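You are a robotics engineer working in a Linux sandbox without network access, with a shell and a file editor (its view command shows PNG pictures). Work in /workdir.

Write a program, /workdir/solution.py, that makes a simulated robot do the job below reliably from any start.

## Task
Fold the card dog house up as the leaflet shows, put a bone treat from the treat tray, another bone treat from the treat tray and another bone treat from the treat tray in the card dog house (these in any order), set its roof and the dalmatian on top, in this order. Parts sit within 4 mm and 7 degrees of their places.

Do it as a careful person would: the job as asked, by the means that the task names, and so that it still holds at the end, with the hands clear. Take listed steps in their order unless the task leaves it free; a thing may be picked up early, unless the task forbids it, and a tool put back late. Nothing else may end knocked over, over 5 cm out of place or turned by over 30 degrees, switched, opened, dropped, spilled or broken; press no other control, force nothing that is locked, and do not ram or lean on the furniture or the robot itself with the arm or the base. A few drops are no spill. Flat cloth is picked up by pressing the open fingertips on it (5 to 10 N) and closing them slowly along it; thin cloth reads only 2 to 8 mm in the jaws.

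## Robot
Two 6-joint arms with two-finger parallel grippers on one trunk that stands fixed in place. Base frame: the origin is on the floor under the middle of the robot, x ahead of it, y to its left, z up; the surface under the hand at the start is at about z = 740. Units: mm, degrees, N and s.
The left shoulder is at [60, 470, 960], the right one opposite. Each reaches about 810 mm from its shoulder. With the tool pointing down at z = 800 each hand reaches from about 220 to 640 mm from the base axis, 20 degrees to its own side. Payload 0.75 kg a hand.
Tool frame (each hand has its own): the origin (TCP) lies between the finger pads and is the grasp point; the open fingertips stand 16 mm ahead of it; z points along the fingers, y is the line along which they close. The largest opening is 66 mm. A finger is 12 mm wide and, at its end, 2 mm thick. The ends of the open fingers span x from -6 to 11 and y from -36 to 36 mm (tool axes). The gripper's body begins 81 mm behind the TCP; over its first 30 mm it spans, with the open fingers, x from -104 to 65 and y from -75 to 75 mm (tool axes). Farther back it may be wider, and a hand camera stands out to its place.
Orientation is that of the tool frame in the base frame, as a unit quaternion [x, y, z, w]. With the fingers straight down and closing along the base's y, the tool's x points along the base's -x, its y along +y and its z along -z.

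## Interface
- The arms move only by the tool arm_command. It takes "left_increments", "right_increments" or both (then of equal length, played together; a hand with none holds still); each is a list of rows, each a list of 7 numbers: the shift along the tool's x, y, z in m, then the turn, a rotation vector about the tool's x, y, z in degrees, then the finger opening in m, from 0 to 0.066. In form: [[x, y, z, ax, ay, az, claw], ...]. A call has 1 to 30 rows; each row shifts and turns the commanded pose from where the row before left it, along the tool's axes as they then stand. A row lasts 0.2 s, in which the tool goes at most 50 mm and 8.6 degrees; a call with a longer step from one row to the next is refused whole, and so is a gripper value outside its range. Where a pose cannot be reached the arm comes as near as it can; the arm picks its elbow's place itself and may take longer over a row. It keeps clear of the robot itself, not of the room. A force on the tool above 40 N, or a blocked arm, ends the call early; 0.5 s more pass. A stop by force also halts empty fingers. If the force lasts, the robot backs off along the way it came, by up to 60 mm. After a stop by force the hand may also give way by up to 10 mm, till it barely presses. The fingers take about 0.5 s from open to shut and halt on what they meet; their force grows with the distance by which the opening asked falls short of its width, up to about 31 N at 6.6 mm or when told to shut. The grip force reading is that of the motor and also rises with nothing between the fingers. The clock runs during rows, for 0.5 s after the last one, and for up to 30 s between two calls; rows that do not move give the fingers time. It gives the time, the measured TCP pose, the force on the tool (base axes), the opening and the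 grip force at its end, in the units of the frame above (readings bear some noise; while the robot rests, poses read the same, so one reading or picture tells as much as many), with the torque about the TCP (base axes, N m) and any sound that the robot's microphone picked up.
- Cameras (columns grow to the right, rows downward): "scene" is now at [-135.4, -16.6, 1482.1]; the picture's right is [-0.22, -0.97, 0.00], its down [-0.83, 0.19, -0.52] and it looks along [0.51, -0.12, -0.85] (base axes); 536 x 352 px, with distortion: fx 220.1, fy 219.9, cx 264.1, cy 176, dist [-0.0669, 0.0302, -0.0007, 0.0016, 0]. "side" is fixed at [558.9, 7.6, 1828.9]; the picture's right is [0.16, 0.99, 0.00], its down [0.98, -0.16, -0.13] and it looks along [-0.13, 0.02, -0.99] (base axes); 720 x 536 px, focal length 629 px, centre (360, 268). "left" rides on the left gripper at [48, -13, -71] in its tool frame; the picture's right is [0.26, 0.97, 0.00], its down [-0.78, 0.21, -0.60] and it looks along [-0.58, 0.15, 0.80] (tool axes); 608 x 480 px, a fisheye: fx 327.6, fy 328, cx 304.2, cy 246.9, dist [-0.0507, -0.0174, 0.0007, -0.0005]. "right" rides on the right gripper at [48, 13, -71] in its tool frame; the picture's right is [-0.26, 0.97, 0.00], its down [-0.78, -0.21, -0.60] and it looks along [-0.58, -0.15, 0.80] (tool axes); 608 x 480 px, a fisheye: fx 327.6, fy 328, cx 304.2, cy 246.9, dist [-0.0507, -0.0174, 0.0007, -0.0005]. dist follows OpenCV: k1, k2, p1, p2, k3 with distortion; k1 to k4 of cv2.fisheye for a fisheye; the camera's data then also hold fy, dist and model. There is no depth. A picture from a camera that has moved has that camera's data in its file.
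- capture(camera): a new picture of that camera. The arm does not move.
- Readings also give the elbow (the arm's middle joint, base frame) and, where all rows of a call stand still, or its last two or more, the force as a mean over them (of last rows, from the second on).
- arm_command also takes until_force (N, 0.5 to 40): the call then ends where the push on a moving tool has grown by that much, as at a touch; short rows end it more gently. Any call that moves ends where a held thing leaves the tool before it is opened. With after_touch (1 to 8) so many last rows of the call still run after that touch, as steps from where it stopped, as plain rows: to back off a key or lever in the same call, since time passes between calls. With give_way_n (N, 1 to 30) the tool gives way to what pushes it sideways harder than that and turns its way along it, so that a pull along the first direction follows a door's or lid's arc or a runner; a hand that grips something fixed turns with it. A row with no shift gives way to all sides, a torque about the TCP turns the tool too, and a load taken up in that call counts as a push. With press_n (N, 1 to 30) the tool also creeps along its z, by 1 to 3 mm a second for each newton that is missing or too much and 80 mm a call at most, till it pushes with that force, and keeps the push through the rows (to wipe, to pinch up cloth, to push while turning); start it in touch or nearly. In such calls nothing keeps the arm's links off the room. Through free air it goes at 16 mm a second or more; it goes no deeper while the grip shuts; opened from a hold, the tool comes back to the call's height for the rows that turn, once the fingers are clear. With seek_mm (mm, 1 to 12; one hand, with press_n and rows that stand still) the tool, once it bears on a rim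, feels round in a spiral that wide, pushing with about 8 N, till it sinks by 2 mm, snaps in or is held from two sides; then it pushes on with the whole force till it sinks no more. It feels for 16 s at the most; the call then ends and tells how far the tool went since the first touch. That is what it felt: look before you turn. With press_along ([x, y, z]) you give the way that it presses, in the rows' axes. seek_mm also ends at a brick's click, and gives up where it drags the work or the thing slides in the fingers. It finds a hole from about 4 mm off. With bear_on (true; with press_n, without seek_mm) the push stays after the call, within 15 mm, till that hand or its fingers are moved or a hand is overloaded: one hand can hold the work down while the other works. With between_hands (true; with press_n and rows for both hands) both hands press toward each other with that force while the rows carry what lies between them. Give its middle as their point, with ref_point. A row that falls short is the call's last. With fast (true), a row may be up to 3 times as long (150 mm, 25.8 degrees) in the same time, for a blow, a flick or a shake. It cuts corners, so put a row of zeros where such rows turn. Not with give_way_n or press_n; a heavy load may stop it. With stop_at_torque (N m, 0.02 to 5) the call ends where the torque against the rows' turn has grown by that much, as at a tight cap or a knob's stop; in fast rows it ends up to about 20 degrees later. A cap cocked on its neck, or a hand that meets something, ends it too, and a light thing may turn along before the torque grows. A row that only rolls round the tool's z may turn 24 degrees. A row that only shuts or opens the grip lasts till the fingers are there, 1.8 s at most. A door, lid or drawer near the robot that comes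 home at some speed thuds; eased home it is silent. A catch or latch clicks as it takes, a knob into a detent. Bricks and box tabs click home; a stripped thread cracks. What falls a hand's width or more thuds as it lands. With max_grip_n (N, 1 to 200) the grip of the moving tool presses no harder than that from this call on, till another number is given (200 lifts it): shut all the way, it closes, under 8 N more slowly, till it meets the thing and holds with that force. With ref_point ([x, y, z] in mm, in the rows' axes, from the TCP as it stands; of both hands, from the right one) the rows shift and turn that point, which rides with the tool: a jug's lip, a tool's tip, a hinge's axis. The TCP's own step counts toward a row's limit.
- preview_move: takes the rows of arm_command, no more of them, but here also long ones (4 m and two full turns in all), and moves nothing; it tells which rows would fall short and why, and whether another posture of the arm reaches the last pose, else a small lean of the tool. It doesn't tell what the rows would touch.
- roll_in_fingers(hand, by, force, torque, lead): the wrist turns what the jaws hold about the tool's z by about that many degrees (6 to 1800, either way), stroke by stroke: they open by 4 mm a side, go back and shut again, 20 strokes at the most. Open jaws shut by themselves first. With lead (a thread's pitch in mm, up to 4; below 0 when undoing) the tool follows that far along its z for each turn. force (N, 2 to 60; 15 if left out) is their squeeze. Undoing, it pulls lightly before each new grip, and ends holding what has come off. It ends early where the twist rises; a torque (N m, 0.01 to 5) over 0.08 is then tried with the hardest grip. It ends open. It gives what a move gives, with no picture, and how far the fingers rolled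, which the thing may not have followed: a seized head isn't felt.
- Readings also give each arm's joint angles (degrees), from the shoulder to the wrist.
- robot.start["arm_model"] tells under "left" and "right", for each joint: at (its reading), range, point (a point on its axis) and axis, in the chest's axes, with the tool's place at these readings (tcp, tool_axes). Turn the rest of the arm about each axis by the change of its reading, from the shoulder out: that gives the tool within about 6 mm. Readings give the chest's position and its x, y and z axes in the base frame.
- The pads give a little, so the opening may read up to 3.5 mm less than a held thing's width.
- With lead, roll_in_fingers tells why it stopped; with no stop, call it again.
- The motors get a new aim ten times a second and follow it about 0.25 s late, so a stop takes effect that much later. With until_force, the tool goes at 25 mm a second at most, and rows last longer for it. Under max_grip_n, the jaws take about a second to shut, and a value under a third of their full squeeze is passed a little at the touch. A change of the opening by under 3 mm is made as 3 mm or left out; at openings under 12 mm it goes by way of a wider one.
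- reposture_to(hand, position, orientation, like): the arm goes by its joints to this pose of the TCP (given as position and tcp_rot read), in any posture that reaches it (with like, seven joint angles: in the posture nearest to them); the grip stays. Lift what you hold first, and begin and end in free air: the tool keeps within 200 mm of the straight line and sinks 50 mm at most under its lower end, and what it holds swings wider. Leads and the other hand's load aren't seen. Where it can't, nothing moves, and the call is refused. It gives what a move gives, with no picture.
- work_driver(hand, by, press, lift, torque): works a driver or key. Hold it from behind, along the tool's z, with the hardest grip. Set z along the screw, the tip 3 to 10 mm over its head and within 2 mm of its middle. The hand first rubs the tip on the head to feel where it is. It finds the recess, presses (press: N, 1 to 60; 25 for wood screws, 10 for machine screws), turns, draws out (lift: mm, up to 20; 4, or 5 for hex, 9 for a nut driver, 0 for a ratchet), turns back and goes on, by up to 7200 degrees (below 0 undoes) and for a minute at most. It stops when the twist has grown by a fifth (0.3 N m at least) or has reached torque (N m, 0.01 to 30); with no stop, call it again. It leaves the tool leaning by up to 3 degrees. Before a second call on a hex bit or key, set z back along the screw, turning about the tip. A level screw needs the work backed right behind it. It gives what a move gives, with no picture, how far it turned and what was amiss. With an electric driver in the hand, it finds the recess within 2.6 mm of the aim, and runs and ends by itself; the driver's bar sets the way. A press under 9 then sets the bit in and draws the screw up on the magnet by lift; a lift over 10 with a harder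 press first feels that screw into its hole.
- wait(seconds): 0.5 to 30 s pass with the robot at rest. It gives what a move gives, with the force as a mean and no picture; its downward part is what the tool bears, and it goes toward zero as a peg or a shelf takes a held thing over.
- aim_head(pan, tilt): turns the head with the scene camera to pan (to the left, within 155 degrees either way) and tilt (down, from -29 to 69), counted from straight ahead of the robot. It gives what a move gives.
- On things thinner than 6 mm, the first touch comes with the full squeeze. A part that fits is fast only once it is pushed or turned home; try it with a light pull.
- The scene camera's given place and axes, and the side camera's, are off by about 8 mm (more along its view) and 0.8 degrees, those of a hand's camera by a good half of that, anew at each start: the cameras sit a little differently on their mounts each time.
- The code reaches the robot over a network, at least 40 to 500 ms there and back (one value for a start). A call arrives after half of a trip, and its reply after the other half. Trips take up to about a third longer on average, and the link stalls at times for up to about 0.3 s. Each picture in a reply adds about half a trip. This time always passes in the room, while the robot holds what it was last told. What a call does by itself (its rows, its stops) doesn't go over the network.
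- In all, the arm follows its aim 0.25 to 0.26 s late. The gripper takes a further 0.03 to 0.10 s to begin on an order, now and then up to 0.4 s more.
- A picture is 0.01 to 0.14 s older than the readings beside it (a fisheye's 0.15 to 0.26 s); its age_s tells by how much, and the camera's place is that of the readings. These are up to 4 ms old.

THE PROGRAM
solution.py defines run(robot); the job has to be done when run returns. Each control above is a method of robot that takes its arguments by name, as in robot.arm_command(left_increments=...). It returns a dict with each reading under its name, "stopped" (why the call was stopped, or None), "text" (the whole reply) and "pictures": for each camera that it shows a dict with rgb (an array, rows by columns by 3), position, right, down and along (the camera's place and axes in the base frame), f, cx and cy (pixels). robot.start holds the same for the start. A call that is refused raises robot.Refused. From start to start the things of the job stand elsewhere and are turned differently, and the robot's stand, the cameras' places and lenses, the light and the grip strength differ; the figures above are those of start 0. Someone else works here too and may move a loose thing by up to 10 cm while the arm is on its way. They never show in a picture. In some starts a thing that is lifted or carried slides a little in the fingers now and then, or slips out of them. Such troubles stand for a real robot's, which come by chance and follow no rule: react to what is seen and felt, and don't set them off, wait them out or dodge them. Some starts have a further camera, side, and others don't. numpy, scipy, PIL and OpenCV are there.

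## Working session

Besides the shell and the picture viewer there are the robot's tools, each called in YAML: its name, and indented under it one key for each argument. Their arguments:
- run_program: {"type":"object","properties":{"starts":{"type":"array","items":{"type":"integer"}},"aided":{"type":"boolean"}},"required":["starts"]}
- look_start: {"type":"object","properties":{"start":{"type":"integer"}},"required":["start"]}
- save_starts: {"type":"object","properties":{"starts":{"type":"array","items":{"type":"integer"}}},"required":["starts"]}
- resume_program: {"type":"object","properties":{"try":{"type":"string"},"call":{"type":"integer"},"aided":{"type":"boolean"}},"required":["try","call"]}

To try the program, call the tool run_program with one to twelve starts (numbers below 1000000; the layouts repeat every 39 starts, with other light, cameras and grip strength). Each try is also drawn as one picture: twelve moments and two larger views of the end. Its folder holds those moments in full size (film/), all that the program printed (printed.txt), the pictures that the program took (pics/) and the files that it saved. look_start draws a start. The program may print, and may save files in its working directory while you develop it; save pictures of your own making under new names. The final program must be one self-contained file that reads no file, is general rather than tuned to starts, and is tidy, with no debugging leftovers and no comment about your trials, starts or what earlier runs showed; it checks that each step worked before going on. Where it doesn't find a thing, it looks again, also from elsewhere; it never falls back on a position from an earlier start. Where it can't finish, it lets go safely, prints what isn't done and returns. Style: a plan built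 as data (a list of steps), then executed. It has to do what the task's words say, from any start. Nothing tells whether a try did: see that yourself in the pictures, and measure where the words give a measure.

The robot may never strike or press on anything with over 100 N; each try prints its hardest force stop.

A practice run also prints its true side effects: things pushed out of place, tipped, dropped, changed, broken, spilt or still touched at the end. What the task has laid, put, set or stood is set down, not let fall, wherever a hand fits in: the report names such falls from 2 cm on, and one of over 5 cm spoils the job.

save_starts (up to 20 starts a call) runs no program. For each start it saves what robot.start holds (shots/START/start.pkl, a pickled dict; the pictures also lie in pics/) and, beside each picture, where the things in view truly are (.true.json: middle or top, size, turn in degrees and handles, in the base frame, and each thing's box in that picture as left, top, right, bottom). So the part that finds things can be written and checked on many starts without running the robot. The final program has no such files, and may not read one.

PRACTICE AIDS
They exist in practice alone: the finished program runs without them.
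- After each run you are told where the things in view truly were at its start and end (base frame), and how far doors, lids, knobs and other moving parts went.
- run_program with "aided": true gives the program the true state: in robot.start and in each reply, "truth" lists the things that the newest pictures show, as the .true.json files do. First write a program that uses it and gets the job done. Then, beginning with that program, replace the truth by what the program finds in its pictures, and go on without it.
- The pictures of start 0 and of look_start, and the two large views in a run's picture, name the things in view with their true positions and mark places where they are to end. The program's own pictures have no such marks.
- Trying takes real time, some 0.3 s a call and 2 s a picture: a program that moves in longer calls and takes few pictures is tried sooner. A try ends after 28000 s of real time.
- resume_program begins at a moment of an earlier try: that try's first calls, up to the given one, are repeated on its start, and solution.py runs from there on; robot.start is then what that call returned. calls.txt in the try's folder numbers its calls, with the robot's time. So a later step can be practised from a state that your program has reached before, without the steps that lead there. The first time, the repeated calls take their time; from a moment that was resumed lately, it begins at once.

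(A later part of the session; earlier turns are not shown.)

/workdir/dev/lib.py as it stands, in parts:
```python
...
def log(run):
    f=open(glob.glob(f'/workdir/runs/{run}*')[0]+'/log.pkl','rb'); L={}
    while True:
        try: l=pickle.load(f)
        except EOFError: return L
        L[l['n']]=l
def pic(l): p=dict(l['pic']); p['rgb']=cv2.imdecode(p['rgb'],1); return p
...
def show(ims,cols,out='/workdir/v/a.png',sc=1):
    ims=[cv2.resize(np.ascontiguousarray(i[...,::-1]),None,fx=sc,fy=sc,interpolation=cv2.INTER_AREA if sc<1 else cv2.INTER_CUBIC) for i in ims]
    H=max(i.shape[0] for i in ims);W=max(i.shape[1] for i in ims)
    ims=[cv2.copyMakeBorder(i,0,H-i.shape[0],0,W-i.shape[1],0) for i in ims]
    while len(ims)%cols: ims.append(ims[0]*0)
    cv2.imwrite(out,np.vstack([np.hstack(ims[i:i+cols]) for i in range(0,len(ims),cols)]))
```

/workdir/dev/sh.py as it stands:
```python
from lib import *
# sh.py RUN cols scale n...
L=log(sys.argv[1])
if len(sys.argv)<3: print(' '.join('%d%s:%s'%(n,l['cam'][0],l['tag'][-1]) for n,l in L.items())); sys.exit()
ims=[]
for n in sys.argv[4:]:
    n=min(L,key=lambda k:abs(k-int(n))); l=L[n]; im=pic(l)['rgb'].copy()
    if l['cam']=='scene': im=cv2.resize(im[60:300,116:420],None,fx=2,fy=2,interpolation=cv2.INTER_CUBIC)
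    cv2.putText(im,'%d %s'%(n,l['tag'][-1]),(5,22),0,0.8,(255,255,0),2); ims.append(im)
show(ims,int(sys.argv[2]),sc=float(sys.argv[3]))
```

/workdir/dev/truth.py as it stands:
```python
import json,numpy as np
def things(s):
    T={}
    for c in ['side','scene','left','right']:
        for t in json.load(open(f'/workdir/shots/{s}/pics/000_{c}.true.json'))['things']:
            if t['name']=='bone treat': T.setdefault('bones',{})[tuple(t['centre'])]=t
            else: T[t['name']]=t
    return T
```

run_program:
  starts: [2,3,5,9,14,21]
  aided: true

```text
start 2: the program ran to its end; ended at 56 s after 34 calls; force stops 0; side effects: none; picture: runs/034_start2/film.png
truly, at the start (base frame, mm): card dog house middle [391.0, -10.0, 741.0], turned -81.0 degrees; bone treat middle [459.0, 278.0, 753.0], turned -148.0 degrees; card dog house inside top [395.0, -9.0, 742.0], turned -81.0 degrees; bone treat middle [414.0, 394.0, 753.0], turned -162.0 degrees; bone treat middle [437.0, 336.0, 753.0], turned -155.0 degrees; red dog house roof middle [429.0, -374.0, 792.0], turned 140.0 degrees; stamped dalmatian middle [276.0, -347.0, 804.0], turned -93.0 degrees; card dog house front gable middle [295.0, -26.0, 741.0], turned to -0.0 degrees (shut 90.0, open 0.0); card dog house right front ear middle [327.0, -115.0, 741.0], turned to 0.0 degrees (shut 90.0, open 0.0); card dog house left front ear middle [297.0, 68.0, 741.0], turned to -0.0 degrees (shut 90.0, open 0.0); card dog house left inner wall middle [366.0, 141.0, 741.0], turned to -0.0 degrees (shut 90.0, open 0.0); card dog house left wall top middle [371.0, 114.0, 741.0], turned to -0.0 degrees (shut 90.0, open 0.0); card dog house right outer wall middle [407.0, -106.0, 741.0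], turned to 0.0 degrees (shut 90.0, open 0.0); card dog house left outer wall middle [376.0, 86.0, 741.0], turned to 0.0 degrees (shut 90.0, open 0.0); card dog house right wall top middle [412.0, -134.0, 741.0], turned to -0.0 degrees (shut 90.0, open 0.0); card dog house right inner wall middle [416.0, -161.0, 741.0], turned to -0.0 degrees (shut 90.0, open 0.0)
truly, at the end (base frame, mm): card dog house middle [391.0, -10.0, 741.0], turned -81.0 degrees; bone treat middle [459.0, 278.0, 753.0], turned -148.0 degrees; card dog house inside top [395.0, -9.0, 742.0], turned -81.0 degrees; bone treat middle [414.0, 394.0, 753.0], turned -162.0 degrees; bone treat middle [437.0, 336.0, 753.0], turned -155.0 degrees; red dog house roof middle [429.0, -374.0, 792.0], turned 140.0 degrees; stamped dalmatian middle [276.0, -347.0, 804.0], turned -93.0 degrees; roof holder middle [354.0, -351.0, 754.0], turned -93.0 degrees; treat tray middle [437.0, 336.0, 746.0], turned -155.0 degrees; card dog house left inner wall middle [366.0, 141.0, 741.0], turned to -0.0 degrees (shut 90.0, open 0.0); card dog house right inner wall middle [416.0, -161.0, 741.0], turned to -0.0 degrees (shut 90.0, open 0.0); card dog house right front ear middle [327.0, -115.0, 741.0], turned to 0.0 degrees (shut 90.0, open 0.0); card dog house left wall top middle [371.0, 114.0, 741.0], turned to -0.0 degrees (shut 90.0, open 0.0); card dog house right wall top middle [412.0, -134.0, 741.0], turned to -0.0 degrees (shut 90.0, open 0.0); card dog house left front ear middle [297.0, 68.0, 741.0], turned to -0.0 degrees (shut 90.0, open 0.0); card dog house left outer wall middle [376.0, 86.0, 741.0], turned to 0.0 degrees (shut 90.0, open 0.0)
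truly, parts that move: card dog house front gable turns from 90 (shut) to 0 (open) degrees: -0 at the start, -0 to -0 on the way, -0 at the end; card dog house right front ear turns from 90 (shut) to 0 (open) degrees: 0 at the start, 0 to 0 on the way, 0 at the end; card dog house left front ear turns from 90 (shut) to 0 (open) degrees: -0 at the start, -0 to -0 on the way, -0 at the end; card dog house left inner wall turns from 90 (shut) to 0 (open) degrees: -0 at the start, -0 to -0 on the way, -0 at the end; card dog house left wall top turns from 90 (shut) to 0 (open) degrees: -0 at the start, -0 to -0 on the way, -0 at the end; card dog house right outer wall turns from 90 (shut) to 0 (open) degrees: 0 at the start, 0 to 0 on the way, 0 at the end; card dog house left outer wall turns from 90 (shut) to 0 (open) degrees: 0 at the start, 0 to 0 on the way, 0 at the end; card dog house right wall top turns from 90 (shut) to 0 (open) degrees: -0 at the start, -0 to -0 on the way, -0 at the end
All steps are done.

start 3: the program ran to its end; ended at 59 s after 34 calls; force stops 0; side effects: none; picture: runs/034_start3/film.png
truly, at the start (base frame, mm): card dog house middle [400.0, -55.0, 741.0], turned -105.0 degrees; bone treat middle [363.0, 295.0, 753.0], turned 130.0 degrees; card dog house inside top [404.0, -56.0, 742.0], turned -105.0 degrees; bone treat middle [417.0, 325.0, 753.0], turned 123.0 degrees; bone treat middle [471.0, 355.0, 753.0], turned 116.0 degrees; red dog house roof middle [448.0, -415.0, 792.0], turned -133.0 degrees; stamped dalmatian middle [323.0, -319.0, 804.0], turned -115.0 degrees; card dog house right front ear middle [298.0, -123.0, 741.0], turned to 0.0 degrees (shut 90.0, open 0.0); card dog house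 right outer wall middle [374.0, -149.0, 741.0], turned to 0.0 degrees (shut 90.0, open 0.0); card dog house right wall top middle [366.0, -176.0, 741.0], turned to -0.0 degrees (shut 90.0, open 0.0); card dog house right inner wall middle [359.0, -203.0, 741.0], turned to -0.0 degrees (shut 90.0, open 0.0); card dog house left inner wall middle [441.0, 93.0, 741.0], turned to -0.0 degrees (shut 90.0, open 0.0); card dog house front gable middle [306.0, -29.0, 741.0], turned to -0.0 degrees (shut 90.0, open 0.0); card dog house left wall top middle [433.0, 66.0, 741.0], turned to -0.0 degrees (shut 90.0, open 0.0); card dog house left front ear middle [347.0, 56.0, 741.0], turned to -0.0 degrees (shut 90.0, open 0.0); card dog house right back ear middle [453.0, -166.0, 741.0], turned to 0.0 degrees (shut 90.0, open 0.0)
truly, at the end (base frame, mm): card dog house middle [400.0, -55.0, 741.0], turned -105.0 degrees; bone treat middle [363.0, 295.0, 753.0], turned 130.0 degrees; card dog house inside top [404.0, -56.0, 742.0], turned -105.0 degrees; bone treat middle [417.0, 325.0, 753.0], turned 123.0 degrees; bone treat middle [471.0, 355.0, 753.0], turned 116.0 degrees; red dog house roof middle [448.0, -415.0, 792.0], turned -133.0 degrees; stamped dalmatian middle [323.0, -319.0, 804.0], turned -115.0 degrees; roof holder middle [393.0, -352.0, 754.0], turned -115.0 degrees; treat tray middle [417.0, 325.0, 746.0], turned 123.0 degrees; card dog house right inner wall middle [359.0, -203.0, 741.0], turned to -0.0 degrees (shut 90.0, open 0.0); card dog house right wall top middle [366.0, -176.0, 741.0], turned to -0.0 degrees (shut 90.0, open 0.0); card dog house right outer wall middle [374.0, -149.0, 741.0], turned to 0.0 degrees (shut 90.0, open 0.0); card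 dog house right front ear middle [298.0, -123.0, 741.0], turned to 0.0 degrees (shut 90.0, open 0.0); card dog house right back ear middle [453.0, -166.0, 741.0], turned to 0.0 degrees (shut 90.0, open 0.0); card dog house left front ear middle [347.0, 56.0, 741.0], turned to -0.0 degrees (shut 90.0, open 0.0); card dog house left inner wall middle [441.0, 93.0, 741.0], turned to -0.0 degrees (shut 90.0, open 0.0)
truly, parts that move: card dog house right front ear turns from 90 (shut) to 0 (open) degrees: 0 at the start, 0 to 0 on the way, 0 at the end; card dog house right outer wall turns from 90 (shut) to 0 (open) degrees: 0 at the start, 0 to 0 on the way, 0 at the end; card dog house right wall top turns from 90 (shut) to 0 (open) degrees: -0 at the start, -0 to -0 on the way, -0 at the end; card dog house right inner wall turns from 90 (shut) to 0 (open) degrees: -0 at the start, -0 to -0 on the way, -0 at the end; card dog house left inner wall turns from 90 (shut) to 0 (open) degrees: -0 at the start, -0 to -0 on the way, -0 at the end; card dog house front gable turns from 90 (shut) to 0 (open) degrees: -0 at the start, -0 to -0 on the way, -0 at the end; card dog house left wall top turns from 90 (shut) to 0 (open) degrees: -0 at the start, -0 to -0 on the way, -0 at the end; card dog house left front ear turns from 90 (shut) to 0 (open) degrees: -0 at the start, -0 to -0 on the way, -0 at the end
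All steps are done.

start 5: the program ran to its end; ended at 48 s after 34 calls; force stops 0; side effects: none; picture: runs/034_start5/film.png
truly, at the start (base frame, mm): card dog house middle [404.0, 29.0, 741.0], turned -48.0 degrees; bone treat middle [368.0, 393.0, 753.0], turned -13.0 degrees; card dog house inside top [407.0, 32.0, 742.0], turned -48.0 degrees; bone treat middle [342.0, 336.0, 753.0], turned -20.0 degrees; bone treat middle [317.0, 279.0, 753.0], turned -27.0 degrees; red dog house roof middle [442.0, -257.0, 792.0], turned 85.0 degrees; stamped dalmatian middle [315.0, -306.0, 804.0], turned -84.0 degrees; card dog house right front ear middle [408.0, -94.0, 741.0], turned to 0.0 degrees (shut 90.0, open 0.0); card dog house front gable middle [332.0, -37.0, 741.0], turned to -0.0 degrees (shut 90.0, open 0.0); card dog house right outer wall middle [470.0, -42.0, 741.0], turned to 0.0 degrees (shut 90.0, open 0.0); card dog house right wall top middle [489.0, -63.0, 741.0], turned to -0.0 degrees (shut 90.0, open 0.0); card dog house left front ear middle [282.0, 44.0, 741.0], turned to -0.0 degrees (shut 90.0, open 0.0); card dog house right inner wall middle [508.0, -84.0, 741.0], turned to -0.0 degrees (shut 90.0, open 0.0); roof holder middle [392.0, -297.0, 754.0], turned -84.0 degrees; card dog house left back ear middle [401.0, 152.0, 741.0], turned to 0.0 degrees (shut 90.0, open 0.0); card dog house left inner wall middle [301.0, 142.0, 741.0], turned to -0.0 degrees (shut 90.0, open 0.0)
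truly, at the end (base frame, mm): card dog house middle [404.0, 29.0, 741.0], turned -48.0 degrees; bone treat middle [368.0, 393.0, 753.0], turned -13.0 degrees; card dog house inside top [407.0, 32.0, 742.0], turned -48.0 degrees; bone treat middle [342.0, 336.0, 753.0], turned -20.0 degrees; bone treat middle [317.0, 279.0, 753.0], turned -27.0 degrees; red dog house roof middle [442.0, -257.0, 792.0], turned 85.0 degrees; stamped dalmatian middle [315.0, -306.0, 804.0], turned -84.0 degrees; treat tray middle [342.0, 336.0, 746.0], turned -20.0 degrees; roof holder middle [392.0, -297.0, 754.0], turned -84.0 degrees; card dog house left inner wall middle [301.0, 142.0, 741.0], turned to -0.0 degrees (shut 90.0, open 0.0); card dog house left wall top middle [320.0, 122.0, 741.0], turned to -0.0 degrees (shut 90.0, open 0.0); card dog house left back ear middle [401.0, 152.0, 741.0], turned to 0.0 degrees (shut 90.0, open 0.0); card dog house left outer wall middle [339.0, 101.0, 741.0], turned to 0.0 degrees (shut 90.0, open 0.0); card dog house right front ear middle [408.0, -94.0, 741.0], turned to 0.0 degrees (shut 90.0, open 0.0); card dog house left front ear middle [282.0, 44.0, 741.0], turned to -0.0 degrees (shut 90.0, open 0.0)
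truly, parts that move: card dog house right front ear turns from 90 (shut) to 0 (open) degrees: 0 at the start, 0 to 0 on the way, 0 at the end; card dog house front gable turns from 90 (shut) to 0 (open) degrees: -0 at the start, -0 to -0 on the way, -0 at the end; card dog house right outer wall turns from 90 (shut) to 0 (open) degrees: 0 at the start, 0 to 0 on the way, 0 at the end; card dog house right wall top turns from 90 (shut) to 0 (open) degrees: -0 at the start, -0 to -0 on the way, -0 at the end; card dog house left front ear turns from 90 (shut) to 0 (open) degrees: -0 at the start, -0 to -0 on the way, -0 at the end; card dog house right inner wall turns from 90 (shut) to 0 (open) degrees: -0 at the start, -0 to -0 on the way, -0 at the end; card dog house left back ear turns from 90 (shut) to 0 (open) degrees: 0 at the start, 0 to 0 on the way, 0 at the end; card dog house left inner wall turns from 90 (shut) to 0 (open) degrees: -0 at the start, -0 to -0 on the way, -0 at the end
All steps are done.

start 9: the program ran to its end; ended at 48 s after 34 calls; force stops 0; side effects: none; picture: runs/034_start9/film.png
truly, at the start (base frame, mm): card dog house middle [397.0, 18.0, 741.0], turned -54.0 degrees; bone treat middle [416.0, 363.0, 753.0], turned -105.0 degrees; card dog house inside top [400.0, 20.0, 742.0], turned -54.0 degrees; bone treat middle [360.0, 390.0, 753.0], turned -112.0 degrees; bone treat middle [304.0, 416.0, 753.0], turned -119.0 degrees; red dog house roof middle [492.0, -246.0, 792.0], turned 120.0 degrees; stamped dalmatian middle [334.0, -348.0, 804.0], turned -76.0 degrees; card dog house left back ear middle [406.0, 140.0, 741.0], turned to 0.0 degrees (shut 90.0, open 0.0); card dog house left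 inner wall middle [306.0, 141.0, 741.0], turned to -0.0 degrees (shut 90.0, open 0.0); card dog house left wall top middle [322.0, 119.0, 741.0], turned to -0.0 degrees (shut 90.0, open 0.0); card dog house front gable middle [318.0, -40.0, 741.0], turned to -0.0 degrees (shut 90.0, open 0.0); card dog house right front ear middle [387.0, -105.0, 741.0], turned to 0.0 degrees (shut 90.0, open 0.0); card dog house left outer wall middle [339.0, 96.0, 741.0], turned to 0.0 degrees (shut 90.0, open 0.0); card dog house right outer wall middle [454.0, -60.0, 741.0], turned to 0.0 degrees (shut 90.0, open 0.0); card dog house right wall top middle [471.0, -83.0, 741.0], turned to -0.0 degrees (shut 90.0, open 0.0); treat tray middle [360.0, 390.0, 746.0], turned -112.0 degrees
truly, at the end (base frame, mm): card dog house middle [397.0, 18.0, 741.0], turned -54.0 degrees; bone treat middle [416.0, 363.0, 753.0], turned -105.0 degrees; card dog house inside top [400.0, 20.0, 742.0], turned -54.0 degrees; bone treat middle [360.0, 390.0, 753.0], turned -112.0 degrees; bone treat middle [304.0, 416.0, 753.0], turned -119.0 degrees; red dog house roof middle [492.0, -246.0, 792.0], turned 120.0 degrees; stamped dalmatian middle [334.0, -348.0, 804.0], turned -76.0 degrees; treat tray middle [360.0, 390.0, 746.0], turned -112.0 degrees; roof holder middle [409.0, -330.0, 754.0], turned -76.0 degrees; card dog house left inner wall middle [306.0, 141.0, 741.0], turned to -0.0 degrees (shut 90.0, open 0.0); card dog house left wall top middle [322.0, 119.0, 741.0], turned to -0.0 degrees (shut 90.0, open 0.0); card dog house left back ear middle [406.0, 140.0, 741.0], turned to 0.0 degrees (shut 90.0, open 0.0); card dog house left outer wall middle [339.0, 96.0, 741.0], turned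 to 0.0 degrees (shut 90.0, open 0.0); card dog house right front ear middle [387.0, -105.0, 741.0], turned to 0.0 degrees (shut 90.0, open 0.0); card dog house left front ear middle [277.0, 45.0, 741.0], turned to -0.0 degrees (shut 90.0, open 0.0)
truly, parts that move: card dog house left back ear turns from 90 (shut) to 0 (open) degrees: 0 at the start, 0 to 0 on the way, 0 at the end; card dog house left inner wall turns from 90 (shut) to 0 (open) degrees: -0 at the start, -0 to -0 on the way, -0 at the end; card dog house left wall top turns from 90 (shut) to 0 (open) degrees: -0 at the start, -0 to -0 on the way, -0 at the end; card dog house front gable turns from 90 (shut) to 0 (open) degrees: -0 at the start, -0 to -0 on the way, -0 at the end; card dog house right front ear turns from 90 (shut) to 0 (open) degrees: 0 at the start, 0 to 0 on the way, 0 at the end; card dog house left outer wall turns from 90 (shut) to 0 (open) degrees: 0 at the start, 0 to 0 on the way, 0 at the end; card dog house right outer wall turns from 90 (shut) to 0 (open) degrees: 0 at the start, 0 to 0 on the way, 0 at the end; card dog house right wall top turns from 90 (shut) to 0 (open) degrees: -0 at the start, -0 to -0 on the way, -0 at the end
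All steps are done.

start 14: the program ran to its end; ended at 48 s after 32 calls; force stops 0; side effects: none; picture: runs/034_start14/film.png
truly, at the start (base frame, mm): card dog house middle [373.0, 110.0, 741.0], turned -167.0 degrees; bone treat middle [318.0, 443.0, 753.0], turned 75.0 degrees; card dog house inside top [374.0, 106.0, 742.0], turned -167.0 degrees; bone treat middle [430.0, 390.0, 753.0], turned 61.0 degrees; bone treat middle [374.0, 416.0, 753.0], turned 68.0 degrees; red dog house roof middle [425.0, -210.0, 792.0], turned 21.0 degrees; stamped dalmatian middle [281.0, -297.0, 804.0], turned -97.0 degrees; treat tray middle [374.0, 416.0, 746.0], turned 68.0 degrees; card dog house right back ear middle [301.0, 11.0, 741.0], turned to 0.0 degrees (shut 90.0, open 0.0); card dog house right wall top middle [251.0, 82.0, 741.0], turned to -0.0 degrees (shut 90.0, open 0.0); card dog house back gable middle [395.0, 15.0, 741.0], turned to -0.0 degrees (shut 90.0, open 0.0); card dog house right outer wall middle [279.0, 89.0, 741.0], turned to 0.0 degrees (shut 90.0, open 0.0); card dog house right inner wall middle [224.0, 76.0, 741.0], turned to -0.0 degrees (shut 90.0, open 0.0); card dog house left front ear middle [446.0, 209.0, 741.0], turned to -0.0 degrees (shut 90.0, open 0.0); card dog house front gable middle [352.0, 205.0, 741.0], turned to -0.0 degrees (shut 90.0, open 0.0); card dog house right front ear middle [265.0, 168.0, 741.0], turned to 0.0 degrees (shut 90.0, open 0.0)
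truly, at the end (base frame, mm): card dog house middle [373.0, 110.0, 741.0], turned -167.0 degrees; bone treat middle [318.0, 443.0, 753.0], turned 75.0 degrees; card dog house inside top [374.0, 106.0, 742.0], turned -167.0 degrees; bone treat middle [430.0, 390.0, 753.0], turned 61.0 degrees; bone treat middle [374.0, 416.0, 753.0], turned 68.0 degrees; red dog house roof middle [425.0, -210.0, 792.0], turned 21.0 degrees; stamped dalmatian middle [281.0, -297.0, 804.0], turned -97.0 degrees; treat tray middle [374.0, 416.0, 746.0], turned 68.0 degrees; roof holder middle [358.0, -306.0, 754.0], turned -97.0 degrees; card dog house front gable middle [352.0, 205.0, 741.0], turned to -0.0 degrees (shut 90.0, open 0.0); card dog house right front ear middle [265.0, 168.0, 741.0], turned to 0.0 degrees (shut 90.0, open 0.0); card dog house left front ear middle [446.0, 209.0, 741.0], turned to -0.0 degrees (shut 90.0, open 0.0); card dog house right outer wall middle [279.0, 89.0, 741.0], turned to 0.0 degrees (shut 90.0, open 0.0); card dog house right wall top middle [251.0, 82.0, 741.0], turned to -0.0 degrees (shut 90.0, open 0.0); card dog house right inner wall middle [224.0, 76.0, 741.0], turned to -0.0 degrees (shut 90.0, open 0.0); card dog house left outer wall middle [468.0, 132.0, 741.0], turned to 0.0 degrees (shut 90.0, open 0.0)
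truly, parts that move: card dog house right back ear turns from 90 (shut) to 0 (open) degrees: 0 at the start, 0 to 0 on the way, 0 at the end; card dog house right wall top turns from 90 (shut) to 0 (open) degrees: -0 at the start, -0 to -0 on the way, -0 at the end; card dog house back gable turns from 90 (shut) to 0 (open) degrees: -0 at the start, -0 to -0 on the way, -0 at the end; card dog house right outer wall turns from 90 (shut) to 0 (open) degrees: 0 at the start, 0 to 0 on the way, 0 at the end; card dog house right inner wall turns from 90 (shut) to 0 (open) degrees: -0 at the start, -0 to -0 on the way, -0 at the end; card dog house left front ear turns from 90 (shut) to 0 (open) degrees: -0 at the start, -0 to -0 on the way, -0 at the end; card dog house front gable turns from 90 (shut) to 0 (open) degrees: -0 at the start, -0 to -0 on the way, -0 at the end; card dog house right front ear turns from 90 (shut) to 0 (open) degrees: 0 at the start, 0 to 0 on the way, 0 at the end
All steps are done.

start 21: the program ran to its end; ended at 47 s after 32 calls; force stops 0; side effects: none; picture: runs/034_start21/film.png
truly, at the start (base frame, mm): card dog house middle [449.0, -22.0, 741.0], turned -26.0 degrees; bone treat middle [561.0, 237.0, 753.0], turned -157.0 degrees; card dog house inside top [451.0, -18.0, 742.0], turned -26.0 degrees; bone treat middle [540.0, 295.0, 753.0], turned -164.0 degrees; bone treat middle [581.0, 178.0, 753.0], turned -150.0 degrees; red dog house roof middle [543.0, -301.0, 792.0], turned -98.0 degrees; stamped dalmatian middle [453.0, -387.0, 804.0], turned -88.0 degrees; card dog house left front ear middle [331.0, -53.0, 741.0], turned to -0.0 degrees (shut 90.0, open 0.0); card dog house front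 gable middle [406.0, -109.0, 741.0], turned to -0.0 degrees (shut 90.0, open 0.0); card dog house left inner wall middle [312.0, 46.0, 741.0], turned to -0.0 degrees (shut 90.0, open 0.0); card dog house left wall top middle [337.0, 34.0, 741.0], turned to -0.0 degrees (shut 90.0, open 0.0); card dog house left outer wall middle [362.0, 21.0, 741.0], turned to 0.0 degrees (shut 90.0, open 0.0); card dog house left back ear middle [401.0, 92.0, 741.0], turned to 0.0 degrees (shut 90.0, open 0.0); card dog house right front ear middle [497.0, -135.0, 741.0], turned to 0.0 degrees (shut 90.0, open 0.0); card dog house right outer wall middle [536.0, -64.0, 741.0], turned to 0.0 degrees (shut 90.0, open 0.0); card dog house back gable middle [492.0, 66.0, 741.0], turned to -0.0 degrees (shut 90.0, open 0.0)
truly, at the end (base frame, mm): card dog house middle [449.0, -22.0, 741.0], turned -26.0 degrees; bone treat middle [561.0, 237.0, 753.0], turned -157.0 degrees; card dog house inside top [451.0, -18.0, 742.0], turned -26.0 degrees; bone treat middle [540.0, 295.0, 753.0], turned -164.0 degrees; bone treat middle [581.0, 178.0, 753.0], turned -150.0 degrees; red dog house roof middle [543.0, -301.0, 792.0], turned -98.0 degrees; stamped dalmatian middle [453.0, -387.0, 804.0], turned -88.0 degrees; roof holder middle [531.0, -383.0, 754.0], turned -88.0 degrees; card dog house front gable middle [406.0, -109.0, 741.0], turned to -0.0 degrees (shut 90.0, open 0.0); card dog house left back ear middle [401.0, 92.0, 741.0], turned to 0.0 degrees (shut 90.0, open 0.0); treat tray middle [561.0, 237.0, 746.0], turned -157.0 degrees; card dog house left front ear middle [331.0, -53.0, 741.0], turned to -0.0 degrees (shut 90.0, open 0.0)
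truly, parts that move: card dog house left front ear turns from 90 (shut) to 0 (open) degrees: -0 at the start, -0 to -0 on the way, -0 at the end; card dog house front gable turns from 90 (shut) to 0 (open) degrees: -0 at the start, -0 to -0 on the way, -0 at the end; card dog house left inner wall turns from 90 (shut) to 0 (open) degrees: -0 at the start, -0 to -0 on the way, -0 at the end; card dog house left wall top turns from 90 (shut) to 0 (open) degrees: -0 at the start, -0 to -0 on the way, -0 at the end; card dog house left outer wall turns from 90 (shut) to 0 (open) degrees: 0 at the start, 0 to 0 on the way, 0 at the end; card dog house left back ear turns from 90 (shut) to 0 (open) degrees: 0 at the start, 0 to 0 on the way, 0 at the end; card dog house right front ear turns from 90 (shut) to 0 (open) degrees: 0 at the start, 0 to 0 on the way, 0 at the end; card dog house right outer wall turns from 90 (shut) to 0 (open) degrees: 0 at the start, 0 to 0 on the way, 0 at the end
All steps are done.
```

```bash
cd /workdir && for r in runs/034*; do echo $r; grep -v "MARK\|STEP\|survey" $r/trace.txt | cut -c1-200; done; cd dev; python3 sh.py 034_start2_ 2>/dev/null; python3 sh.py 034_start3; python3 sh.py 034_start3 4 0.6 6 12 15 21 24 27 30 33
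```

```text
runs/034_start14
skip [355.5  75.  914.3]
>> All steps are done.
runs/034_start2
>> All steps are done.
runs/034_start21
skip [425.9  -3.2 914.3]
>> All steps are done.
runs/034_start3
>> All steps are done.
runs/034_start5
>> All steps are done.
runs/034_start9
>> All steps are done.
2l:get_ready 3r:get_ready 6s:survey 8l:shot 9l:look 11l:shot 14l:shot 18r:shot 19r:look 21r:shot 24r:shot 26r:shot 29r:shot 32r:shot
```

```bash
cd /workdir/dev && python3 - <<'EOF'
from lib import *
ims=[]
for s in (3,9,21):
    L=log('034_start%d'%s); ns=[n for n in L if L[n]['tag'][-1]=='shot']
    ns=ns[1:3]+ns[-5:]
    ims+=[pic(L[n])['rgb'] for n in [ns[i] for i in (0,1,3,4,5,6)]]
show(ims,6,sc=.5)
EOF
```

```text
(no output)
```

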